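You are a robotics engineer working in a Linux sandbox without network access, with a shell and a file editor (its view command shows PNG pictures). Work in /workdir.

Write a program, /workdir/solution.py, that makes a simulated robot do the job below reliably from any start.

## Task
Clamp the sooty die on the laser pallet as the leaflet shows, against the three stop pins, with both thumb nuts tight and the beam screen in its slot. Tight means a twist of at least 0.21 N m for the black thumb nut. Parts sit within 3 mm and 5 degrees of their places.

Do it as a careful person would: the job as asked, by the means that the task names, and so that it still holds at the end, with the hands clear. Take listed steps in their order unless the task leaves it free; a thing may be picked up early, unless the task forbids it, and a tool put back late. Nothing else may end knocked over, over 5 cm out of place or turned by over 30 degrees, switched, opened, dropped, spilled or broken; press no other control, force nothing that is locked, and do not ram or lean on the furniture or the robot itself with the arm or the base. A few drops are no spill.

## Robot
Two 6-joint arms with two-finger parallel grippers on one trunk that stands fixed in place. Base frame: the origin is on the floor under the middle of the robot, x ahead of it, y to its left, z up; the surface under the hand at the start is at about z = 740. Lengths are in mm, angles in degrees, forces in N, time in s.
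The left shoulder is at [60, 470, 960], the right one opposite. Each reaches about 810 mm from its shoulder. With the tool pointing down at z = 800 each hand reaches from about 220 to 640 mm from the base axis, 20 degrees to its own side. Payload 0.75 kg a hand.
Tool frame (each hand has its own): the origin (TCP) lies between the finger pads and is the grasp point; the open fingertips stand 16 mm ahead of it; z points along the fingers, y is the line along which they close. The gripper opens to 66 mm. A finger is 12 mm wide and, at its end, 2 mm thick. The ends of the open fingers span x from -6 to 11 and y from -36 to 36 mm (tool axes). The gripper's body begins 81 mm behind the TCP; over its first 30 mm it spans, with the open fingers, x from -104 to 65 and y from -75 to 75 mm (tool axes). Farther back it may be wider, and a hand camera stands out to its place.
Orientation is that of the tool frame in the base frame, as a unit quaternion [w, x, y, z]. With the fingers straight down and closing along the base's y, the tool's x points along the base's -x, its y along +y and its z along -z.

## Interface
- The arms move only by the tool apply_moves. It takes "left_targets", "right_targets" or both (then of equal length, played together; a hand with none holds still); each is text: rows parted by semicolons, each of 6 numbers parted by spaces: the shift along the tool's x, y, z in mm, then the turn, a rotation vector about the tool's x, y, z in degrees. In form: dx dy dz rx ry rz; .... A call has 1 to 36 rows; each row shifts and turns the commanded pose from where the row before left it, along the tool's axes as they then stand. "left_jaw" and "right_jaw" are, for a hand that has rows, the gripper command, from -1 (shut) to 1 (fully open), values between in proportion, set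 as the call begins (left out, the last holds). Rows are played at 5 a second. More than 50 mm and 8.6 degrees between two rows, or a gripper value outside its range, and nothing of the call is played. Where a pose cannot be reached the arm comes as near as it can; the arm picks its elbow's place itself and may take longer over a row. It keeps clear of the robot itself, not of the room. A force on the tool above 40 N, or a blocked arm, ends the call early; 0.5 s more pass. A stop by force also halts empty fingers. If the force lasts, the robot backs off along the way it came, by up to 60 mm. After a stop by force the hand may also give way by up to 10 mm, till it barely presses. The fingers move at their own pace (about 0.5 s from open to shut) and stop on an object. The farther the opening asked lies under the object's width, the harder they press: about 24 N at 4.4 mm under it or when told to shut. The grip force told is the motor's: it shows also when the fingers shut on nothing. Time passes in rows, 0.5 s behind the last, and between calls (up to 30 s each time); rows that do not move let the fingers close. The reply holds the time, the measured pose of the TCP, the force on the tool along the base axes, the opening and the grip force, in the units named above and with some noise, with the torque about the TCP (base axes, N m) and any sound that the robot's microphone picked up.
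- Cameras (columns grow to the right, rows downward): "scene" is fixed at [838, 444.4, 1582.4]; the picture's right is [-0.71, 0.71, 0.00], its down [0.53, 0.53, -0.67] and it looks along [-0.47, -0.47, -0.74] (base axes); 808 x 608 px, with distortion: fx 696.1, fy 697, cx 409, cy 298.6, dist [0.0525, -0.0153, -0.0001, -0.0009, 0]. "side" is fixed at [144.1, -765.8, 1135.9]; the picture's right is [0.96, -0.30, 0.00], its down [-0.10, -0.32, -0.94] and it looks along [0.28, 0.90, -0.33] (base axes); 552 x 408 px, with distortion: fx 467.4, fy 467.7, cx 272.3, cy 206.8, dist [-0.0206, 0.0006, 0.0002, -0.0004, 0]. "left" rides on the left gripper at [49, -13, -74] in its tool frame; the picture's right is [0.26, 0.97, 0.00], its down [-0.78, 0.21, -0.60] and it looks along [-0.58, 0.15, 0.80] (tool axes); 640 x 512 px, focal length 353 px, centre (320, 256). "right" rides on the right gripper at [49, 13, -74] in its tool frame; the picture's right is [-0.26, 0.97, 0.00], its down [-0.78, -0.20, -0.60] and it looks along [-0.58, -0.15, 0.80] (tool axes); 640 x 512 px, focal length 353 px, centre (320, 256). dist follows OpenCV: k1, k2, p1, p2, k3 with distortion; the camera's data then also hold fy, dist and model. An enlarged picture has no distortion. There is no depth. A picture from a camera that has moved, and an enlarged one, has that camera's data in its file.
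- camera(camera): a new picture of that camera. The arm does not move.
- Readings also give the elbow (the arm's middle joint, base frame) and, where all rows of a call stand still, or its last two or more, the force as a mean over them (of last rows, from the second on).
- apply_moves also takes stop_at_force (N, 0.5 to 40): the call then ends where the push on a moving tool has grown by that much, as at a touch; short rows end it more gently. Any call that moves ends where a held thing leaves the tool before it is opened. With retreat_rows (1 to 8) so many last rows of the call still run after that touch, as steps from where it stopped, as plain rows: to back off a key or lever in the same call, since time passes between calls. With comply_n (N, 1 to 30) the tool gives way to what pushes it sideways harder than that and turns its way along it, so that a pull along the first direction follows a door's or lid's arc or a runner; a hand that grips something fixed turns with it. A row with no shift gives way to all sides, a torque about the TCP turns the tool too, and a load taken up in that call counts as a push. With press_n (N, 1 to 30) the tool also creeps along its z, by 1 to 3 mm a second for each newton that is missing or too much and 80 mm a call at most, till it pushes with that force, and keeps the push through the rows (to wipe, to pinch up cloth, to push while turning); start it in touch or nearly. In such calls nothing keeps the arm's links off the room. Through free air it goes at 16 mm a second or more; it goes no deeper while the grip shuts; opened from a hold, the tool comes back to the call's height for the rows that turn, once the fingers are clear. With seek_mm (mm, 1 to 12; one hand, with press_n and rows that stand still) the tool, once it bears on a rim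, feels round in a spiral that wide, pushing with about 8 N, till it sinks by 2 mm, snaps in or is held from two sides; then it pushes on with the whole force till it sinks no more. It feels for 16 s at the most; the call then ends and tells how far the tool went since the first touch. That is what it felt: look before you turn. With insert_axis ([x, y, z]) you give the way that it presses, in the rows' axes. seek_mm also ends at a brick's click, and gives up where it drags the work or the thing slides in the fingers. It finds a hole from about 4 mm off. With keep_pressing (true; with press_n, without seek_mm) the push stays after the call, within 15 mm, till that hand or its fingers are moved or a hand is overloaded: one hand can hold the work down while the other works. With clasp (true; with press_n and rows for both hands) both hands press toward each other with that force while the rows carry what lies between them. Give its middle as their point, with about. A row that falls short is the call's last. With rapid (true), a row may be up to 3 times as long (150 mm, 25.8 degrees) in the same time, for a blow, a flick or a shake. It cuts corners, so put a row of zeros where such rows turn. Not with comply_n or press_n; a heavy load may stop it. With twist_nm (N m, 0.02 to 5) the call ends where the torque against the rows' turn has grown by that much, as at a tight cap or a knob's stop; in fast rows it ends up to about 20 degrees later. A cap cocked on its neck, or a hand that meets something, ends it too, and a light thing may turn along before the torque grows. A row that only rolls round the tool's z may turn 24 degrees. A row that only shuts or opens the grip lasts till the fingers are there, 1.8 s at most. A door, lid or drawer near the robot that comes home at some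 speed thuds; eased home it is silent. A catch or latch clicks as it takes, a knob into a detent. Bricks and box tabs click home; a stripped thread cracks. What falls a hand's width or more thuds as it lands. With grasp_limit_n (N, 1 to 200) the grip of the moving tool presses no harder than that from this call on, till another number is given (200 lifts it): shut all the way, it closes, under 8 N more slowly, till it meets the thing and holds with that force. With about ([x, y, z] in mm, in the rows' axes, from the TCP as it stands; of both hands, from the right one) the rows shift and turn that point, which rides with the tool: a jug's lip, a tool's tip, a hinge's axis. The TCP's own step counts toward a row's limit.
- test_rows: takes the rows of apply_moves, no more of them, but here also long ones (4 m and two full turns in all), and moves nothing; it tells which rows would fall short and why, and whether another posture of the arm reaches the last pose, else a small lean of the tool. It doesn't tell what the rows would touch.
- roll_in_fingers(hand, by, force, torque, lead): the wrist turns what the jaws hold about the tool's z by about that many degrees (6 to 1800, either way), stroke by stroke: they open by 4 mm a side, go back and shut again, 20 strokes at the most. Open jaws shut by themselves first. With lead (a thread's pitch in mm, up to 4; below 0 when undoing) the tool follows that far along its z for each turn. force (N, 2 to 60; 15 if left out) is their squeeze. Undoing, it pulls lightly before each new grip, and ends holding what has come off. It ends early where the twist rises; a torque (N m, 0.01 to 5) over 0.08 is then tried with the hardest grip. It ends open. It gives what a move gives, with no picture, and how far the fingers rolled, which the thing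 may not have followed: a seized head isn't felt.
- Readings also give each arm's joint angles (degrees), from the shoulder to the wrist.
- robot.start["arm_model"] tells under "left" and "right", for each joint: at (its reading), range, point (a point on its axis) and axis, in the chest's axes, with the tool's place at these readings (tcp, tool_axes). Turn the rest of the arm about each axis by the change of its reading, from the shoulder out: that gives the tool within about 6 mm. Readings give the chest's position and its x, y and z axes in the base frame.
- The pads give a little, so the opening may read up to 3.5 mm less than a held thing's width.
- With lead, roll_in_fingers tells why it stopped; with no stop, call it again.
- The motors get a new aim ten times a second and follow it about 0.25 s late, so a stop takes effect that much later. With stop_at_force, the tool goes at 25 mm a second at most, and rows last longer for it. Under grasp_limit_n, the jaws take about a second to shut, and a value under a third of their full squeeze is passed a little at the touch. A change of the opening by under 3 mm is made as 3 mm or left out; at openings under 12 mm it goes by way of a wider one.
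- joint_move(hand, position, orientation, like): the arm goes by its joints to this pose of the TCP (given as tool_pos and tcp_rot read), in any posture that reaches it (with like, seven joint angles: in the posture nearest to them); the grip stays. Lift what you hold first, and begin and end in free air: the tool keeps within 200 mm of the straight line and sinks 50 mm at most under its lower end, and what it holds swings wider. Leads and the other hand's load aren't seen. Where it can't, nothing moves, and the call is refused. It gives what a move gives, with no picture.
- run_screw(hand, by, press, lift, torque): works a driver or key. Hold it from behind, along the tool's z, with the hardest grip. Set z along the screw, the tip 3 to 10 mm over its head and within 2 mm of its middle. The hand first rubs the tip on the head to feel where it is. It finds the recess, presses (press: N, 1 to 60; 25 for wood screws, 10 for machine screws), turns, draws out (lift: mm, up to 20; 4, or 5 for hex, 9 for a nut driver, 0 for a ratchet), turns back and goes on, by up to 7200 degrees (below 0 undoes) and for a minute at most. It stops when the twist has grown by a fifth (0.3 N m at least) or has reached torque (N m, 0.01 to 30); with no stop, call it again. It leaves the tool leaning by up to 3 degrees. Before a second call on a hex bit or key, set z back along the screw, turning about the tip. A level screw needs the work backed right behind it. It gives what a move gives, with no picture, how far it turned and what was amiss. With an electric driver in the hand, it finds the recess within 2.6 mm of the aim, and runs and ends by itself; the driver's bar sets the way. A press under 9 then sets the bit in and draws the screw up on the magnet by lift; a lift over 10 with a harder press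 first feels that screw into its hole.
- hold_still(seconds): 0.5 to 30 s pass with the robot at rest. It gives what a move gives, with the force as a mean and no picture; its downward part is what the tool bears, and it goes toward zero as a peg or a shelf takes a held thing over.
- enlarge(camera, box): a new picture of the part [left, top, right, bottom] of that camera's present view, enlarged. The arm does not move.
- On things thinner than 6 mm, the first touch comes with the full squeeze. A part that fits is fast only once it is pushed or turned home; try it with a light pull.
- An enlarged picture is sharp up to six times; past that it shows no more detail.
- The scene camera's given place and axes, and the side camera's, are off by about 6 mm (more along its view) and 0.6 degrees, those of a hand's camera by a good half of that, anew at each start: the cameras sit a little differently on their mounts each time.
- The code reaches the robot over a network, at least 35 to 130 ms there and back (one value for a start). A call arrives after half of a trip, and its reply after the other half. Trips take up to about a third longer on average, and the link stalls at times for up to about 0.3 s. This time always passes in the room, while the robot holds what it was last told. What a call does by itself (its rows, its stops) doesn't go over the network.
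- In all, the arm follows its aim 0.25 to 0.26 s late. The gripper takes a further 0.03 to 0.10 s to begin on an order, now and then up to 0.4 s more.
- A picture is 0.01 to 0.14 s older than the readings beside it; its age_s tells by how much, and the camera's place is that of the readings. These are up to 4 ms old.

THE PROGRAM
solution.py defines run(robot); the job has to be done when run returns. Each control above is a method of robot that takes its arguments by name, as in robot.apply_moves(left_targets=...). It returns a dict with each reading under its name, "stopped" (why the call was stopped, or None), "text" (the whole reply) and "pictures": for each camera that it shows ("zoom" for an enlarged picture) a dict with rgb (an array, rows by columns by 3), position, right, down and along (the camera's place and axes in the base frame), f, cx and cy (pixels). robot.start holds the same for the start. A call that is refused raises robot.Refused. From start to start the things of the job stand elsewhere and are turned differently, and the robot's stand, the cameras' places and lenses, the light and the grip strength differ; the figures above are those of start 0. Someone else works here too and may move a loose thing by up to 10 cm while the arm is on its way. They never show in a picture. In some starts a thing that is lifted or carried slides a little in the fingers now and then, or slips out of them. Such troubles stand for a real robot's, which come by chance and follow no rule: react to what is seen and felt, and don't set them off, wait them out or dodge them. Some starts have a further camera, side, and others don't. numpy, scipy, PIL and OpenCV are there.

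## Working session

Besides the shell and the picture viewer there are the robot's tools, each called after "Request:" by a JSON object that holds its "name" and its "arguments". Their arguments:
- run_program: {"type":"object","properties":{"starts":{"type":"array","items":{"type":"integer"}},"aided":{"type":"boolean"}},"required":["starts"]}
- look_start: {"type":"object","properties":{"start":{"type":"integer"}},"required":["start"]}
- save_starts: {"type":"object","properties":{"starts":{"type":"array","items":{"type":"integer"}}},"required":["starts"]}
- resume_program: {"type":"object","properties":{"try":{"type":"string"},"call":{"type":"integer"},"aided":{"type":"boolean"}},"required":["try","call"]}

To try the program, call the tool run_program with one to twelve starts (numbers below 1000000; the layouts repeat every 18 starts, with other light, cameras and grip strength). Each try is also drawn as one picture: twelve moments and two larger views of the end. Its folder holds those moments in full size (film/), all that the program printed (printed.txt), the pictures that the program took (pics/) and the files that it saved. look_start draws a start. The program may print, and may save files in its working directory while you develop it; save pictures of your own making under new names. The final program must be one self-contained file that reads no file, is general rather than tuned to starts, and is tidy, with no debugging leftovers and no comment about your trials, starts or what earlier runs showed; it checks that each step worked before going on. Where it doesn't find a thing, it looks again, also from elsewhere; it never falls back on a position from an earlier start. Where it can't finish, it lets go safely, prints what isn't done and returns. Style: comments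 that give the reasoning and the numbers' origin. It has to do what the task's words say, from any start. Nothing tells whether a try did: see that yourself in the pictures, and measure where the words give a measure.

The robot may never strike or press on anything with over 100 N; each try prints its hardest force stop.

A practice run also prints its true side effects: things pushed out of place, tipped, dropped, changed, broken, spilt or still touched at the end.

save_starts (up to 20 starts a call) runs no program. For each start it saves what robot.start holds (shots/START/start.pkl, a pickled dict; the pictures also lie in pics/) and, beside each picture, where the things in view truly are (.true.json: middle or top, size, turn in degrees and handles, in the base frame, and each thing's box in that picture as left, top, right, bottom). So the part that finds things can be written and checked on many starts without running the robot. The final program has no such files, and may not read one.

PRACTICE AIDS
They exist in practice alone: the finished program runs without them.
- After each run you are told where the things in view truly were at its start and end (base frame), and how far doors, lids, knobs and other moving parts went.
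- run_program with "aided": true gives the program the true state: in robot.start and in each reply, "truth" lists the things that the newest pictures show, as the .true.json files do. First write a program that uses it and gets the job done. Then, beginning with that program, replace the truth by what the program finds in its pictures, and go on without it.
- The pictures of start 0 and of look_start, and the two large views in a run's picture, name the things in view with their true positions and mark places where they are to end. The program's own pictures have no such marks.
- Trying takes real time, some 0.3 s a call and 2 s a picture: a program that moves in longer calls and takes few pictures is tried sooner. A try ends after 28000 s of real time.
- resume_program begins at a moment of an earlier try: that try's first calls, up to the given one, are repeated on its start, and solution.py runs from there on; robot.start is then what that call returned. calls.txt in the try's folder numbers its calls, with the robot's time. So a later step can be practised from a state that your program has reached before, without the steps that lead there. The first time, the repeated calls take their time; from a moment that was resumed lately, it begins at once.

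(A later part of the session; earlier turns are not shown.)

```bash
cd /workdir; cat > dn2.py <<'E'
import sys,re
r,kind=sys.argv[1],sys.argv[2]; on=False; line=''; prev=None
for l in open(r+'/notes.txt'):
    w=l.split()
    if len(w)<3: continue
    if w[2]=='MOVE':
        on=kind in l.split('[')[0].split(' at (')[0]
        if line: print(line); line=''
        if on: print(l.rstrip()[:190]); prev=None
    elif on and w[2]=='down':
        z=float(w[3]); v=[float(x) for x in re.findall(r'\[(.*?)\]',l)[0].split()]
        if prev is not None and z>prev+1: print(line); line=''
        line+=' %.0f:(%.1f %.1f %.1f)'%(z,*v); prev=z
    elif on and w[2] in('PLACED','TROUBLE'):
        if line: print(line); line=''
        print('   ',l.strip()[:150])
E
for s in 4 11 17 2; do python dn2.py runs/016_start$s "rest bar"; done
```

```text
  623   78 MOVE left rest bar 1.95 the rest bar at (0, 24) on the pallet [-86.39 228.09  -9.62] [ 30.44  19.75 124.84 -12.42  29.91  51.09] [44.25 44.84 72.38 -7.37 57.36 48.01]
 6:(2.8 0.4 7.3) 4:(2.2 0.5 4.3) 2:(1.9 0.1 2.3) 2:(0.4 0.2 1.1) 2:(-0.0 0.6 2.7) 1:(-1.8 0.7 5.1) 1:(-1.7 0.4 5.2) 1:(-1.6 0.1 5.0) -0:(-0.4 0.4 4.3) -3:(-0.3 -0.3 0.1) -6:(0.1 -0.6 0.0)
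    699   84 PLACED rest bar the rest bar at (0, 24) on the pallet [-0.67 -0.02  0.09  1.92 -0.36  1.13]
  700   84 MOVE left rest bar 0.72 the rest bar at (0, -24) on the pallet [-65.39 276.09  -9.62] [ 13.58  21.26 123.48  14.84  29.24 129.14] [  47.26   53.82   55.63   -7.35   65.04 -130.  ]
 6:(2.7 -1.0 7.8) 4:(2.0 -0.2 4.7) 2:(1.7 0.3 2.4) 2:(0.8 1.1 -0.5) 2:(0.7 1.1 -0.2) 1:(-1.9 0.2 4.0) 1:(-1.4 -0.8 3.8) 1:(-1.7 -0.8 5.4) -0:(-0.7 -1.2 5.2)
 6:(2.2 0.1 5.7) 4:(2.6 -0.4 4.5) 2:(3.5 -1.4 4.1) 2:(1.0 0.5 2.1) 2:(0.5 0.9 1.7) 1:(-1.8 -3.0 3.9) 1:(-1.8 -3.4 3.7) 1:(-1.6 -3.4 5.2) -0:(-1.5 -3.4 5.2)
 6:(1.9 0.2 5.3) 4:(1.5 0.5 4.3) 2:(1.6 0.1 2.4) 2:(-0.1 0.3 0.6) 2:(-0.0 0.4 0.6) 1:(-3.5 -0.9 3.7) 1:(-3.3 -1.6 3.8) 1:(-2.1 -2.1 5.0) -0:(-0.8 -2.6 5.2)
 6:(1.2 0.0 3.6) 4:(2.1 0.2 3.6) 2:(3.0 0.4 3.1) 2:(1.6 1.4 -1.0) 2:(0.9 1.8 -0.7) 1:(-1.1 -0.5 3.8) 1:(-0.9 -1.4 3.7) 1:(-0.3 -1.7 5.0) -0:(-0.2 -1.7 5.0) -3:(0.6 -2.7 4.8)
 6:(2.3 -0.8 5.0) 4:(2.3 -0.0 3.2) 2:(2.4 0.6 1.6) 2:(0.0 0.7 -0.2) 2:(-0.0 0.8 -0.1) 1:(-2.6 -1.6 3.8) 1:(-1.9 -2.0 3.8) 1:(-1.7 -2.4 5.0) -0:(-0.6 -2.5 4.8) -3:(-0.1 -3.1 4.1)
 6:(1.7 -0.1 6.5) 4:(2.0 -0.5 5.1) 2:(2.3 -0.1 3.0) 2:(1.9 -0.7 2.7) 2:(1.1 0.2 2.0) 1:(-2.6 -1.6 4.0) 1:(-2.7 -1.5 3.7) 1:(-2.2 -2.0 5.0) -0:(-1.7 -2.3 5.2)
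    940   96 TROUBLE the rest bar at (0, -24) on the pallet does not go in
  942   96 MOVE left rest bar 2.16 the rest bar at (0, -24) on the pallet [  0.01 -21.66  38.7 ] [  46.64   53.32   49.88   -5.33   73.95 -132.8 ] [  46.81   56.38   50.43   -5.48   70.36 -1
 6:(2.4 -0.4 5.7) 4:(1.8 0.6 4.1) 2:(2.7 -0.6 3.5) 2:(0.6 0.9 -0.2) 2:(0.3 1.0 1.5) 1:(-2.3 0.6 3.8) 1:(-2.1 0.3 3.7) 1:(-1.6 0.4 3.6) -0:(-1.5 0.3 3.5) -3:(-1.3 0.3 3.5)
 6:(2.5 -1.7 7.2) 4:(2.5 -0.6 4.2) 2:(2.4 -0.4 3.7) 2:(0.6 0.5 0.5) 2:(0.4 0.8 1.7) 1:(-0.6 -1.5 3.7) 1:(-0.7 -1.4 3.8) 1:(-0.6 -1.2 4.8) -0:(0.0 -1.9 4.7) -3:(1.1 -3.1 4.6)
 6:(2.6 0.3 8.3) 4:(2.9 -0.5 5.7) 2:(1.6 0.3 1.7) 2:(0.1 -0.5 0.1) 2:(-0.2 0.4 0.8) 1:(-2.9 -1.2 3.7) 1:(-2.6 -1.6 3.5) 1:(-2.2 -2.3 4.8) -0:(-1.2 -2.6 4.7) -3:(0.8 -3.6 4.3)
 6:(2.6 0.2 6.3) 4:(2.4 -0.4 3.8) 2:(2.5 -0.6 3.7) 2:(1.8 -0.5 3.7) 2:(0.3 0.7 3.2) 1:(-3.2 -0.6 3.9) 1:(-2.9 -1.1 3.6) 1:(-1.7 -1.7 4.8) -0:(-1.0 -2.0 5.0) -3:(1.6 -3.7 4.5)
 6:(2.6 -0.6 6.7) 4:(1.1 0.6 2.9) 2:(2.0 0.7 1.6) 2:(0.0 1.2 -1.0) 2:(0.0 1.6 0.5) 1:(-1.9 -1.6 3.7) 1:(-1.8 -1.8 3.5) 1:(-1.5 -1.9 4.8) -0:(-0.7 -2.7 4.9) -3:(-0.2 -3.0 4.8)
 6:(1.8 0.3 4.7) 4:(1.6 0.4 3.9) 2:(1.9 0.3 2.1) 2:(1.2 0.7 1.7) 2:(1.2 0.6 1.9) 1:(-3.1 -0.9 3.8) 1:(-2.5 -1.1 3.7) 1:(-2.0 -0.4 3.8) -0:(-1.2 -0.5 3.5) -3:(0.5 -0.1 -0.1)
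    1165  108 PLACED rest bar the rest bar at (0, -24) on the pallet [ 0.16 -0.03 -0.48  0.83 -0.57  0.78]
  775  101 MOVE left rest bar 3.23 the rest bar at (0, 24) on the pallet [-110.14  357.7   -21.62] [ 16.61  21.19 126.17  -1.53  30.3  -11.74] [  47.49   55.78   51.39   -1.95   70.57 -135.0
 6:(1.4 -0.3 7.4) 4:(1.3 0.2 5.6) 2:(0.8 0.2 3.4) 2:(-0.2 -0.7 -0.3) 2:(-0.2 -0.7 -0.1) 1:(-2.3 -0.4 3.8) 1:(-2.5 -0.4 3.7) 1:(-2.2 -1.1 3.9) -0:(-1.0 -0.5 1.5) -3:(-0.5 -1.3 -0.7)
    854  106 PLACED rest bar the rest bar at (0, 24) on the pallet [ 0.11 -0.03 -0.04  1.2  -0.53  0.4 ]
  855  107 MOVE left rest bar 3.88 the rest bar at (0, -24) on the pallet [-101.73  270.16   -9.62] [  23.96   32.98  102.3     7.22   60.95 -163.73] [ 55.71  55.98  53.5  -20.76  58.15  60.
 6:(1.4 0.5 4.8) 4:(0.7 0.3 3.1) 2:(0.8 0.3 2.7) 2:(0.7 0.1 2.5) 2:(0.6 0.1 2.6) 1:(-0.8 -2.4 5.0) 1:(-0.4 -1.8 4.7) 1:(-0.7 -1.4 4.6) -0:(-0.5 -1.3 4.5) -3:(-0.2 -1.6 4.4)
 6:(2.0 0.5 5.9) 4:(2.0 0.3 2.9) 2:(1.1 0.3 2.0) 2:(0.8 0.2 1.6) 2:(0.9 0.3 1.9) 1:(-1.2 -1.6 5.0) 1:(-0.7 -2.1 4.9) 1:(-1.4 -0.8 5.0) -0:(-1.3 -0.8 4.9) -3:(-1.0 -0.8 4.9)
 6:(1.7 0.6 5.3) 4:(2.4 -0.2 4.0) 2:(1.0 -0.4 0.3) 2:(0.7 -0.6 0.3) 2:(0.6 -0.6 0.6) 1:(-2.4 -2.5 4.9) 1:(-2.1 -2.9 4.9) 1:(-2.7 -2.1 4.8) -0:(-2.5 -2.1 4.7) -3:(-0.6 -3.1 4.4)
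 6:(1.1 -0.6 6.3) 4:(1.2 0.2 4.8) 2:(1.8 0.3 1.2) 2:(1.8 0.8 0.3) 2:(1.2 0.9 3.0) 1:(-1.5 -1.4 5.0) 1:(-1.3 -1.6 4.7) 1:(-1.1 -2.0 4.7) -0:(-1.0 -2.0 4.6) -3:(-0.4 -2.5 4.3)
 6:(2.0 0.7 6.9) 4:(1.7 1.2 4.3) 2:(1.9 0.2 1.8) 2:(0.4 -0.1 1.4) 2:(0.4 0.5 2.2) 1:(-1.5 -1.2 4.6) 1:(-1.7 -1.4 4.5) 1:(-1.9 -1.4 4.8) -0:(-1.6 -1.6 4.8) -3:(-0.5 -2.3 4.6)
 6:(1.2 0.5 4.8) 4:(2.0 -0.6 4.7) 2:(2.9 -0.4 1.3) 2:(1.8 -0.5 0.7) 2:(1.4 -0.3 2.3) 1:(-0.8 -1.1 4.9) 1:(-0.6 -1.4 4.8) 1:(-0.5 -1.6 4.7) -0:(0.0 -2.3 4.7) -3:(0.8 -2.9 4.5)
    1102  118 TROUBLE the rest bar at (0, -24) on the pallet does not go in
 1104  118 MOVE left rest bar 1.46 the rest bar at (0, -24) on the pallet [ -0.55 -24.44  44.23] [ 56.37  52.04  53.74 -21.87  61.16  60.45] [ 56.24  55.25  55.22 -22.75  56.72  62.15]
 6:(1.8 -0.0 5.9) 4:(2.9 -0.7 4.4) 2:(1.0 0.1 0.9) 2:(0.8 0.2 2.8) 2:(0.6 0.4 2.9) 1:(-3.3 -1.3 5.1) 1:(-1.9 -2.1 4.8) 1:(-2.0 -2.1 4.6) -0:(-0.8 -2.3 5.0) -3:(0.1 -2.9 4.5)
 6:(2.6 0.6 4.2) 4:(1.9 0.1 3.7) 2:(1.1 0.0 1.1) 2:(0.8 -0.3 1.6) 2:(0.8 0.2 2.2) 1:(0.6 -0.2 3.5) 1:(0.5 0.3 2.3) 1:(0.1 0.1 3.5) -0:(0.4 -0.1 1.8) -3:(0.5 0.1 1.1) -6:(0.9 -0.5 -0.3)
    1207  123 PLACED rest bar the rest bar at (0, -24) on the pallet [-0.72 -0.01  0.12  0.82 -0.04  0.26]
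  705   90 MOVE left rest bar 3.02 the rest bar at (0, 24) on the pallet [ 78.68 370.01 -21.62] [   6.87   46.21   81.85   32.97   64.56 -125.56] [ 64.34  58.76  50.91 -30.57  60.34  76.96]
 6:(2.5 -0.3 6.7) 4:(2.3 0.3 4.1) 2:(2.4 0.0 3.8) 2:(1.2 -0.1 3.1) 2:(1.1 0.0 3.3) 1:(-1.3 -2.9 4.4) 1:(-1.7 -2.7 4.5) 1:(-1.6 -2.5 4.5) -0:(-1.6 -2.4 4.5) -3:(-0.8 -2.5 4.6)
 6:(2.3 1.6 4.7) 4:(2.3 1.5 4.6) 2:(1.9 0.1 1.7) 2:(1.7 0.1 1.6) 2:(1.6 0.0 1.7) 1:(1.4 -0.0 2.7) 1:(-0.6 0.8 4.4) 1:(-1.0 0.5 4.4) -0:(-0.8 0.1 4.4) -3:(0.0 -1.4 4.4)
 6:(1.2 0.7 5.2) 4:(2.2 -0.1 4.9) 2:(2.6 -1.3 3.8) 2:(0.9 -0.8 2.3) 2:(0.8 -0.8 2.3) 1:(0.6 -0.6 2.9) 1:(-2.6 -0.8 4.5) 1:(-2.9 -0.7 4.3) -0:(-2.4 -1.0 4.3) -3:(-1.2 -2.1 4.4)
 6:(1.6 -0.8 6.8) 4:(1.4 -0.2 4.3) 2:(2.4 0.5 1.5) 2:(2.1 0.0 1.9) 2:(2.1 0.5 2.2) 1:(-0.4 -0.5 4.7) 1:(-1.1 -0.7 4.7) 1:(-0.9 -0.7 4.6) -0:(-0.9 -1.2 4.6) -3:(-0.6 -1.6 4.6)
 6:(1.9 -0.7 7.3) 4:(1.7 0.6 3.8) 2:(1.4 0.7 1.0) 2:(1.2 0.5 1.1) 2:(1.2 0.5 1.3) 1:(0.7 0.8 2.1) 1:(-2.1 -1.2 4.5) 1:(-2.3 -1.2 4.7) -0:(-2.0 -1.7 4.6) -3:(-0.8 -2.9 4.6)
 6:(2.3 -0.2 7.3) 4:(2.4 -0.0 5.6) 2:(2.2 -0.1 4.2) 2:(2.0 -0.4 4.1) 2:(2.0 -0.4 4.0) 1:(1.2 0.2 4.5) 1:(0.9 0.4 4.5) 1:(0.7 0.6 4.5) -0:(1.0 0.5 4.2) -3:(1.6 -0.5 3.4)
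    928  102 TROUBLE the rest bar at (0, 24) on the pallet does not go in
  930  102 MOVE left rest bar 1.93 the rest bar at (0, 24) on the pallet [-0.28 25.17 40.31] [ 64.7   55.55  50.5  -30.24  63.9   74.46] [ 64.66  58.9   50.79 -31.18  60.72  76.45]
 6:(1.5 0.0 4.6) 4:(1.7 0.1 5.0) 2:(2.7 -0.2 1.2) 2:(2.5 -0.1 0.7) 2:(2.5 0.1 0.9) 1:(1.9 0.1 4.0) 1:(-0.5 -0.3 4.7) 1:(-0.9 -0.1 4.6) -0:(-0.9 -0.4 4.6) -3:(-0.7 -0.4 4.5)
 6:(1.5 0.3 4.6) 4:(1.6 0.2 4.1) 2:(2.1 0.1 2.8) 2:(2.0 0.0 2.6) 2:(1.8 0.1 2.6) 1:(1.7 -0.1 3.7) 1:(1.6 0.2 2.9) 1:(1.6 0.2 3.3) -0:(1.6 -0.0 3.2) -3:(1.6 -0.7 2.7)
    1025  108 PLACED rest bar the rest bar at (0, 24) on the pallet [ 0.03 -0.01 -0.07  1.83  1.36 -0.26]
 1029  111 MOVE left rest bar 7.28 the rest bar at (-124, 50) on the pallet [-67.46 287.2   -9.27] [ 39.18  28.27 108.64   2.05  45.99 103.49] [63.4  51.71 62.73  0.59 65.32 62.84]
 1:(0.5 -0.1 1.1) -1:(0.6 -0.3 1.0) -3:(1.5 -0.9 -0.0)
    1094  117 PLACED rest bar None [ 1.11 -0.67  0.1   0.23  2.85  0.6 ]
 1095  117 MOVE right rest bar 0.50 the rest bar at (0, -24) on the pallet [-122.89   49.33   -9.62] [60.3  45.56 74.19  0.64 62.81 61.03] [44.7  47.14 67.84  0.66 67.6  46.03]
 6:(2.1 -0.6 4.6) 4:(2.1 0.4 4.2) 2:(2.5 0.0 1.6) 2:(0.8 -0.3 -0.2) 2:(0.1 -0.3 0.9) 1:(-0.6 -0.2 3.7) 1:(-0.4 0.0 2.1) 1:(-0.6 -0.2 1.7) -0:(-0.4 -0.2 0.6) -3:(-0.7 -0.2 -0.1)
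    1178  123 PLACED rest bar the rest bar at (0, -24) on the pallet [-0.35  0.03 -0.05 -2.21 -0.41 -0.62]
  683   79 MOVE left rest bar 1.76 the rest bar at (0, 24) on the pallet [-47.94 212.19  -9.18] [ 45.36  43.76  80.47 -16.31  68.45 123.55] [ 53.95  57.25  50.44 -16.71  62.25  63.69]
 6:(1.3 0.7 5.1) 4:(1.1 0.3 2.2) 2:(1.6 -0.0 2.3) 2:(1.0 -0.2 2.2) 2:(-1.6 0.0 5.0) 1:(-3.5 -0.2 5.0) 1:(-2.8 -0.7 5.0) 1:(-2.8 -0.5 5.0) -0:(-2.8 -0.5 5.0)
 6:(1.5 -0.5 5.7) 4:(1.1 0.2 2.2) 2:(2.0 -0.8 2.8) 2:(1.0 -0.1 1.8) 2:(0.8 0.1 2.6) 1:(-1.1 1.4 5.0) 1:(-1.4 1.1 4.9) 1:(-1.1 0.4 4.9) -0:(0.2 0.1 2.1) -3:(0.4 -0.1 0.0) -6:(0.4 -0.2 0.1)
    797   86 PLACED rest bar the rest bar at (0, 24) on the pallet [-0.47 -0.08 -0.14  2.04 -0.49  0.9 ]
  803   90 MOVE left rest bar 19.92 the rest bar at (-124, 220) on the pallet [-118.45  348.07  -26.12] [ 25.47  22.59 125.62   1.45  32.38 -98.91] [  42.57   28.41  110.08    1.36   42.06 -
 1:(-0.7 0.1 1.4) -1:(-0.9 0.3 0.5) -3:(-0.6 0.2 0.4) -6:(-0.2 -0.1 0.1)
    860   96 PLACED rest bar None [-1.06  0.79  0.2  -0.99 -0.16  0.86]
  864   99 MOVE left rest bar 12.99 the rest bar at (-124, -20) on the pallet [-125.06  219.8   -14.12] [ 20.54  30.52 128.36  90.74  41.91  31.86] [  50.2    44.37   91.29   78.77   27.78 -
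 1:(-0.8 0.7 0.1) -1:(-0.1 -0.3 0.3) -3:(0.2 -0.8 0.3) -6:(0.4 -1.3 0.2)
    943  104 PLACED rest bar None [-0.84  0.36  0.3   2.1   0.4   0.16]
  943  105 MOVE right rest bar 0.72 the rest bar at (0, -24) on the pallet [-124.84  -19.64   -9.62] [  61.03   42.94   81.04  -13.67   51.05 -111.13] [  49.78   55.56   52.67  -10.82   64.9
 6:(2.0 -0.6 5.6) 4:(2.0 -0.6 4.3) 2:(1.2 0.2 2.1) 2:(1.0 0.2 0.3) 2:(0.8 0.1 0.8) 1:(-2.0 -0.0 4.9) 1:(-1.7 0.7 4.8) 1:(-1.8 0.5 4.9) -0:(-1.6 0.7 4.8) -3:(0.7 2.5 4.2)
 6:(2.8 1.1 7.8) 4:(1.6 0.1 2.8) 2:(1.5 0.1 2.3) 2:(1.0 0.1 1.1) 2:(0.7 -0.5 2.1) 1:(-2.9 -0.5 5.1) 1:(-2.8 -0.5 5.1) 1:(-2.9 -0.3 5.0) -0:(-1.8 0.7 4.8) -3:(0.0 2.7 4.6)
 6:(1.0 -0.9 5.4) 4:(1.9 0.3 4.6) 2:(3.1 1.5 3.8) 2:(0.8 -0.5 2.1) 2:(0.6 -0.5 2.2) 1:(-2.0 1.5 4.1) 1:(-1.2 2.1 4.1) 1:(-1.6 2.0 4.7) -0:(0.2 2.8 4.6) -3:(0.4 3.1 4.1)
 6:(2.8 0.1 7.8) 4:(2.4 0.2 4.4) 2:(2.5 0.6 2.2) 2:(1.7 0.6 1.5) 2:(1.2 0.6 3.5) 1:(-1.4 2.0 4.8) 1:(-1.4 2.4 4.7) 1:(-1.6 1.8 5.0) -0:(-1.0 2.2 4.5) -3:(-0.1 2.6 4.4)
 6:(2.7 1.0 5.9) 4:(2.4 0.4 4.6) 2:(2.2 0.6 3.1) 2:(0.5 0.5 0.3) 2:(0.4 0.6 1.8) 1:(-1.5 1.4 4.7) 1:(-1.3 1.5 4.5) 1:(-0.4 1.1 3.9) -0:(0.1 0.5 1.7) -3:(-0.1 0.4 -0.2)
    1170  116 PLACED rest bar the rest bar at (0, -24) on the pallet [ 0.19 -0.   -0.5  -1.92  0.83  0.79]
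```

```bash
cd /workdir; for s in 0 2 3 7 8 12 13; do echo "== $s"; python dn2.py runs/016_start$s "beam screen" | head -24; done
```

```text
== 0
 2603  193 MOVE right beam screen 1.74 the beam screen at (52, 0) on the pallet [  48.47 -228.52   14.67] [ 42.99  52.97  54.09 -14.32  86.74 135.17] [ 43.02  54.41  49.61  16.42  63.07 -52.
    2618  195 TROUBLE the beam screen lies otherwise than thought
 2618  195 MOVE right beam screen 2.73 the beam screen at (52, 0) on the pallet [  48.45 -225.18   18.46] [ 23.    33.02  95.22  39.74  46.51 -93.4 ] [ 43.88  58.    45.39  25.48  57.55 -56.
 13:(-0.5 2.6 10.7) 11:(-0.1 3.5 10.2) 9:(0.1 4.1 10.1) 8:(-0.7 -0.1 4.3) 8:(-1.4 -2.3 6.5) 8:(-0.6 -2.5 9.2) 8:(-0.1 -2.8 7.5) 8:(-0.2 -2.8 7.9) 6:(0.1 -1.9 5.7) 4:(0.1 -2.5 3.0) 2:(-0.5 -1.9 2.0) -1:(0.1 -1.5 1.7) -4:(0.6 -0.4 0.8) -6:(0.5 0.3 0.0)
    2716  200 PLACED beam screen the beam screen at (52, 0) on the pallet [ 0.52 -0.01 -1.02 -0.83 -0.08  0.3 ]
== 2
 2605  192 MOVE right beam screen 1.99 the beam screen at (52, 0) on the pallet [  47.55 -228.98   14.67] [ 14.53  35.27  88.52  21.78  53.27 -88.22] [ 37.22  55.94  46.95  14.86  65.38 -57.
 13:(-0.5 3.1 12.4) 11:(0.3 4.4 13.0) 9:(-0.2 5.1 10.6) 8:(-0.7 3.1 9.2) 8:(-1.4 2.0 9.1) 8:(-1.3 1.5 9.8) 8:(-1.0 1.2 9.7) 8:(-0.8 1.1 9.8) 6:(-0.3 1.1 7.3) 4:(-0.5 0.9 6.4) 2:(-0.4 0.9 4.2) -1:(-0.4 0.8 1.8) -4:(-0.4 0.8 1.5) -6:(0.2 1.4 0.6)
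    2702  197 PLACED beam screen the beam screen at (52, 0) on the pallet [ 0.37  0.   -0.52 -1.13  0.03  0.06]
== 3
 2382  169 MOVE right beam screen 3.08 the beam screen at (52, 0) on the pallet [  47.86 -228.66   14.67] [ 23.49  32.57  97.04  39.49  43.47 -93.53] [ 44.7   57.56  46.45  24.27  54.96 -54.
    2394  170 TROUBLE the beam screen lies otherwise than thought
 2394  171 MOVE right beam screen 3.88 the beam screen at (52, 0) on the pallet [  47.24 -234.36   20.37] [ 22.99  31.46  97.99  39.38  43.73 -93.34] [ 44.76  57.63  46.38  24.25  54.93 -54.
 13:(-0.6 1.0 8.6) 11:(-0.7 1.2 8.9) 9:(0.2 2.5 7.6) 8:(-0.9 -0.0 3.2) 8:(-1.6 -2.4 3.4) 8:(-1.0 -4.1 8.0) 8:(-0.8 -4.2 6.7) 8:(-0.7 -4.1 6.9) 6:(-0.7 -2.4 5.0) 4:(-0.5 -2.1 4.5) 2:(-0.5 -2.0 4.5) -1:(0.3 -0.9 3.9) -4:(0.5 -2.2 0.7) -6:(0.9 -0.9 0.2)
    2472  177 PLACED beam screen None [ 1.29 -0.01  5.9  -1.1  -6.6   0.37]
 2472  177 MOVE left beam screen 0.63 the beam screen at (52, 0) on the pallet [52.01  1.29 28.9 ] [ 41.01  51.76  51.34   5.84  75.38 -51.3 ] [ 38.78  48.92  58.44  12.37  67.99 -56.28]
    2488  178 TROUBLE the beam screen lies otherwise than thought
 2488  179 MOVE left beam screen 0.52 the beam screen at (52, 0) on the pallet [50.73  9.65 38.45] [ 40.66  51.79  49.38   5.41  79.29 -51.44] [ 38.82  49.1   58.07  12.31  68.19 -56.26]
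 13:(0.6 4.2 13.7) 11:(2.1 2.6 13.6) 9:(1.6 3.1 13.0) 8:(1.7 2.0 11.5) 8:(2.0 -0.0 11.2) 8:(0.8 -3.6 10.9) 8:(1.6 -4.1 14.7)
 13:(0.8 2.8 12.6) 11:(1.2 2.7 12.2) 9:(1.3 2.5 12.2) 8:(2.4 0.7 12.3) 8:(3.0 -2.6 12.2) 8:(0.4 -4.0 9.0) 8:(0.8 -4.4 13.0) 8:(2.0 -5.5 15.8)
 13:(1.5 2.3 12.9) 11:(0.9 1.2 13.2) 9:(1.1 1.0 13.1) 8:(1.8 -2.7 12.3) 8:(3.0 -6.0 12.2) 8:(0.3 -7.0 9.6) 8:(0.3 -7.2 13.9)
 13:(1.0 2.6 14.7) 11:(0.8 2.8 12.7) 9:(1.2 2.9 10.0) 8:(1.6 0.1 10.1) 8:(1.1 -3.7 10.1) 8:(-0.5 -2.3 9.5) 8:(0.5 -2.7 13.4) 8:(1.0 -3.4 14.8)
 13:(-1.8 4.6 9.2) 11:(-1.2 3.9 9.3) 9:(-0.5 3.0 6.7) 8:(-1.7 0.7 7.1) 8:(-2.6 -3.1 7.0) 8:(-3.5 -4.1 3.6) 8:(-3.0 -4.6 5.3) 8:(-3.0 -5.4 4.5) 6:(-3.1 -4.8 4.7) 4:(-3.1 -5.0 4.9) 1:(-2.8 -5.2 4.9) -1:(-2.6 -6.1 4.8)
 7:(3.6 4.6 21.1)
    2803  194 TROUBLE the beam screen at (52, 0) on the pallet does not go in
 2804  195 MOVE left beam screen 8.61 the beam screen at (52, 0) on the pallet [52.28 -0.15 58.61] [ 38.02  45.44  53.19  14.3   75.66 125.91] [ 37.98  47.88  57.46  15.28  69.13 123.12]
    2838  197 TROUBLE the beam screen is not seen in the fingers
 2841  198 MOVE left beam screen 6.02 the beam screen at (52, 0) on the pallet [54.2   1.44 57.88] [ 37.77  45.52  53.15  14.3   75.57 126.35] [ 37.96  47.91  57.38  15.32  69.22 123.09]
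    2873  201 TROUBLE the beam screen is not seen in the fingers
 2876  201 MOVE left beam screen 8.38 the beam screen at (52, 0) on the pallet [53.63 -0.64 59.74] [ 37.96  45.72  52.42  14.27  76.12 126.63] [ 37.96  47.92  57.34  15.34  69.26 123.08]
    2906  204 TROUBLE the beam screen is not seen in the fingers
 2908  204 MOVE left beam screen 6.22 the beam screen at (52, 0) on the pallet [54.22  0.59 60.21] [ 37.82  45.66  52.42  14.31  76.25 126.26] [ 37.96  47.94  57.31  15.33  69.28 123.08]
    2942  207 TROUBLE the beam screen is not seen in the fingers
 2944  207 MOVE left beam screen 6.36 the beam screen at (52, 0) on the pallet [57.05 -1.22 64.27] [ 37.79  46.48  50.09  14.25  77.85 126.7 ] [ 37.96  47.95  57.26  15.35  69.31 123.1 ]
== 7
 4711  265 MOVE right beam screen 4.31 the beam screen at (52, 0) on the pallet [  47.65 -228.96   14.67] [  11.     39.74   87.87   51.44   56.7  -112.61] [ 34.06  57.48  50.53  42.38  55.6
    4732  266 TROUBLE the beam screen lies otherwise than thought
 4732  267 MOVE right beam screen 4.41 the beam screen at (52, 0) on the pallet [  47.44 -233.07   14.67] [  10.6    39.41   88.26   51.49   56.58 -112.84] [ 34.09  57.62  50.16  42.25  55.7
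 13:(0.1 3.8 14.1) 11:(-1.2 2.4 8.8) 9:(-0.8 2.9 8.4) 8:(-0.9 3.5 8.4) 8:(-2.1 1.6 8.3) 8:(-1.8 0.9 8.9) 8:(-1.4 0.1 11.2) 8:(-1.4 0.1 11.4) 6:(-0.9 0.6 10.9) 4:(0.0 0.9 10.4)
 13:(-0.7 3.8 11.3) 11:(0.1 4.1 10.2) 9:(0.3 3.8 9.1) 8:(-0.3 2.0 7.5) 8:(-1.0 1.0 7.4) 8:(-0.1 0.0 9.0) 8:(0.0 -0.2 9.2) 8:(-0.1 -0.4 9.6) 6:(0.1 -0.3 9.6) 4:(0.2 -0.1 8.5) 2:(-0.0 -0.1 4.5) -1:(-0.2 0.0 0.1) -4:(0.2 0.0 -0.7)
    4949  275 PLACED beam screen the beam screen at (52, 0) on the pallet [ 1.17  0.   -1.65 -1.55  0.85  0.28]
== 8
 2639  198 MOVE left beam screen 6.72 the beam screen at (52, 0) on the pallet [  47.96 -228.63   14.67] [ 44.31  61.5   43.79  37.9   51.21 -64.31] [  22.91   35.84   93.44   54.79   48.25 
    2652  199 TROUBLE the beam screen lies otherwise than thought
 2653  199 MOVE left beam screen 5.86 the beam screen at (52, 0) on the pallet [  47.68 -221.82   19.35] [ 44.95  61.05  39.74  25.44  59.9  -54.39] [ 24.62  34.35  91.39  39.16  48.48 -91.0
 13:(-2.1 5.7 9.6) 11:(-1.9 5.9 9.3) 9:(-1.1 6.6 7.0) 8:(1.0 6.0 7.1) 8:(2.4 4.3 7.4) 8:(3.4 0.0 10.6) 8:(4.3 -2.1 14.3)
 13:(-0.5 4.6 10.8) 11:(-0.4 3.9 10.8) 9:(0.0 4.0 7.7) 8:(0.5 3.0 4.7) 8:(0.2 -2.2 6.0) 8:(0.6 -1.5 6.4) 8:(1.5 -1.6 9.6) 8:(4.3 -3.1 12.0) 6:(5.4 -4.5 12.7)
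 13:(-0.6 4.5 12.6) 11:(1.2 2.8 11.9) 9:(0.8 2.9 9.7) 8:(0.1 1.9 5.4) 8:(0.1 -1.9 5.0) 8:(-0.5 -1.3 6.2) 8:(0.9 -2.7 10.5) 8:(1.2 -8.5 13.4) 6:(1.8 -8.8 13.7)
 13:(0.9 2.8 13.1) 11:(0.7 2.5 10.4) 9:(0.6 2.4 9.4) 8:(0.8 0.0 6.7) 8:(0.3 -3.5 6.1) 8:(-0.2 -3.4 7.2) 8:(0.9 -3.8 9.7) 8:(1.5 -4.2 12.8) 6:(3.5 -4.4 12.7)
 13:(0.2 3.4 12.8) 11:(-0.5 3.6 12.1) 9:(0.1 3.0 10.3) 9:(-0.5 1.2 7.5) 9:(-0.0 -2.7 7.5) 8:(-0.6 -3.0 7.3) 8:(-1.3 -4.0 8.5) 8:(-0.8 -4.4 9.8) 7:(-2.2 -3.2 6.1) 4:(-0.9 -1.9 3.3) 2:(-0.8 -1.9 0.7) -1:(-0.0 -2.1 0.2) -3:(1.5 -2.2 0.4) -6:(1.8 -2.7 0.8)
    3041  214 PLACED beam screen None [-7.65 -0.01  6.14 -1.09  6.89 -0.01]
 3041  214 MOVE left beam screen 0.27 the beam screen at (52, 0) on the pallet [52.01 -7.65 29.14] [ 40.35  45.86  62.48  -2.31  73.02 130.67] [ 41.62  50.44  55.34  -6.64  81.14 132.51]
    3063  217 TROUBLE the beam screen lies otherwise than thought
 3063  217 MOVE left beam screen 0.87 the beam screen at (52, 0) on the pallet [ 53.09 -11.92  32.58] [ 38.94  45.97  62.29  -2.79  75.83 -50.27] [ 38.21  44.24  67.5    9.77  62.45 123.69]
 13:(-2.1 3.7 11.3) 11:(-0.2 3.1 11.0) 9:(0.1 3.1 9.7) 8:(0.2 1.8 6.8) 8:(0.1 -0.5 7.2) 8:(0.2 -0.1 6.0) 8:(0.9 -0.6 7.5) 8:(0.6 -0.5 7.3) 6:(1.0 -0.7 6.6) 4:(0.1 -1.0 3.8) 2:(0.3 -0.7 0.7) -1:(0.1 -0.8 -1.6)
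    3193  224 PLACED beam screen the beam screen at (52, 0) on the pallet [-0.85  0.01 -1.11 -0.64 -0.39  0.21]
== 12
 4094  412 MOVE right beam screen 15.74 None [  47.66 -228.96   14.67] [  11.32   48.36   70.68   43.73   62.63 -101.75] [ 42.73  23.05  92.49  41.17  45.28 -73.95]
    4108  413 TROUBLE the beam screen lies otherwise than thought
 4108  414 MOVE right beam screen 15.87 None [  47.41 -234.73   19.33] [  10.72   47.46   71.54   43.73   62.87 -101.88] [ 42.74  23.08  92.48  41.19  45.27 -73.95]
 4161  418 MOVE left beam screen 6.45 the beam screen at (52, 0) on the pallet [-141.36  -29.16  131.19] [ 38.96  22.06  99.1   63.09  43.81 -94.6 ] [ 24.41  61.8   46.94  53.99  61.77 -90.1
 13:(-0.5 3.8 11.8) 11:(0.0 3.0 11.6) 9:(-0.7 3.4 8.9) 8:(-0.5 1.4 8.7) 8:(-0.0 -0.8 8.4) 8:(-0.1 -0.9 7.8) 8:(0.4 -0.9 5.8) 8:(-0.6 -1.0 5.0) 6:(-0.6 -1.4 4.7) 4:(-0.3 -1.1 4.6) 2:(0.6 -1.0 3.2) -1:(1.1 -1.1 1.3) -4:(1.0 -1.1 1.3) -6:(1.9 -1.3 1.1)
    4284  424 PLACED beam screen the beam screen at (52, 0) on the pallet [-0.86 -0.02 -0.41 -0.18  0.11 -0.25]
    4284  425 TROUBLE the left hand finds no free way
    4285  425 TROUBLE the left hand finds no free way
    4285  425 TROUBLE the left hand finds no free way
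== 13
 2634  198 MOVE right beam screen 4.08 the beam screen at (52, 0) on the pallet [  47.89 -228.7    14.67] [  22.34   35.33   96.74   53.01   47.01 -106.51] [ 44.01  58.19  49.28  35.48  49.9
    2655  201 TROUBLE the beam screen lies otherwise than thought
 2655  201 MOVE right beam screen 4.34 the beam screen at (52, 0) on the pallet [  47.06 -233.99   14.67] [  20.28   34.27   98.91   53.31   47.6  -108.47] [ 43.06  55.82  53.99  37.07  48.7
    2663  202 TROUBLE the beam screen lies otherwise than thought
 2663  202 MOVE right beam screen 4.13 the beam screen at (52, 0) on the pallet [  46.86 -237.61   19.16] [  21.76   34.23   97.83   52.84   47.28 -106.25] [ 44.2   58.74  48.14  35.1   50.3
 13:(1.8 3.4 14.1) 11:(2.1 4.2 14.1) 9:(2.3 4.7 14.1) 8:(1.9 3.1 13.9) 8:(1.7 -1.3 14.0)
 13:(1.2 3.8 14.5) 11:(1.4 4.8 14.3) 9:(2.4 6.1 14.3) 8:(1.1 3.8 14.1)
 13:(1.2 4.8 14.0) 11:(1.5 5.1 14.0) 9:(1.5 5.3 13.9) 8:(0.2 3.0 14.0) 8:(-0.3 1.9 14.1)
 13:(1.5 4.5 14.4) 11:(1.5 4.6 14.5) 9:(1.7 4.9 14.5) 9:(1.1 2.5 14.6)
 15:(2.8 3.3 17.1) 13:(2.8 3.7 17.1) 11:(2.9 3.8 17.1)
    2920  216 TROUBLE the beam screen is not seen in the fingers
 2923  216 MOVE right beam screen 4.84 the beam screen at (52, 0) on the pallet [52.83 -3.1  50.72] [ 42.13  50.27  61.7   45.34  41.73 -68.68] [ 43.06  55.09  57.14  42.51  43.36 -68.76]
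    2960  219 TROUBLE the beam screen is not seen in the fingers
 2963  219 MOVE right beam screen 3.31 the beam screen at (52, 0) on the pallet [55.66 -2.58 58.83] [ 41.8   48.62  65.39  51.06  38.28 -70.9 ] [ 43.05  55.03  57.18  42.56  43.32 -68.72]
    3001  222 TROUBLE the beam screen is not seen in the fingers
 3003  222 MOVE right beam screen 2.76 the beam screen at (52, 0) on the pallet [57.56 -2.29 59.73] [ 41.7   48.66  65.27  51.28  38.13 -70.76] [ 43.03  54.91  57.42  42.67  43.16 -68.79]
    3037  224 TROUBLE the beam screen is not seen in the fingers
 3040  225 MOVE right beam screen 2.23 the beam screen at (52, 0) on the pallet [58.46 -1.55 62.45] [ 41.67  48.6   64.84  50.92  38.4  -70.47] [ 43.02  54.83  57.57  42.74  43.05 -68.82]
    3067  227 TROUBLE the beam screen is not seen in the fingers
 3069  227 MOVE right beam screen 2.66 the beam screen at (52, 0) on the pallet [57.63 -3.06 60.29] [ 41.6   48.49  65.45  51.29  38.22 -70.89] [ 43.03  54.77  57.7   42.79  42.95 -68.83]
    3101  230 TROUBLE the beam screen is not seen in the fingers
 3103  230 MOVE right beam screen 4.10 the beam screen at (52, 0) on the pallet [57.76 -3.61 59.45] [ 41.58  48.38  65.88  51.65  37.86 -71.08] [ 43.03  54.7   57.83  42.85  42.85 -68.87]
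    3136  233 TROUBLE the beam screen is not seen in the fingers
 3138  233 MOVE right beam screen 3.37 the beam screen at (52, 0) on the pallet [57.71 -3.7  58.57] [ 41.55  48.55  65.61  51.36  38.15 -70.91] [ 43.03  54.67  57.89  42.87  42.8  -68.86]
```

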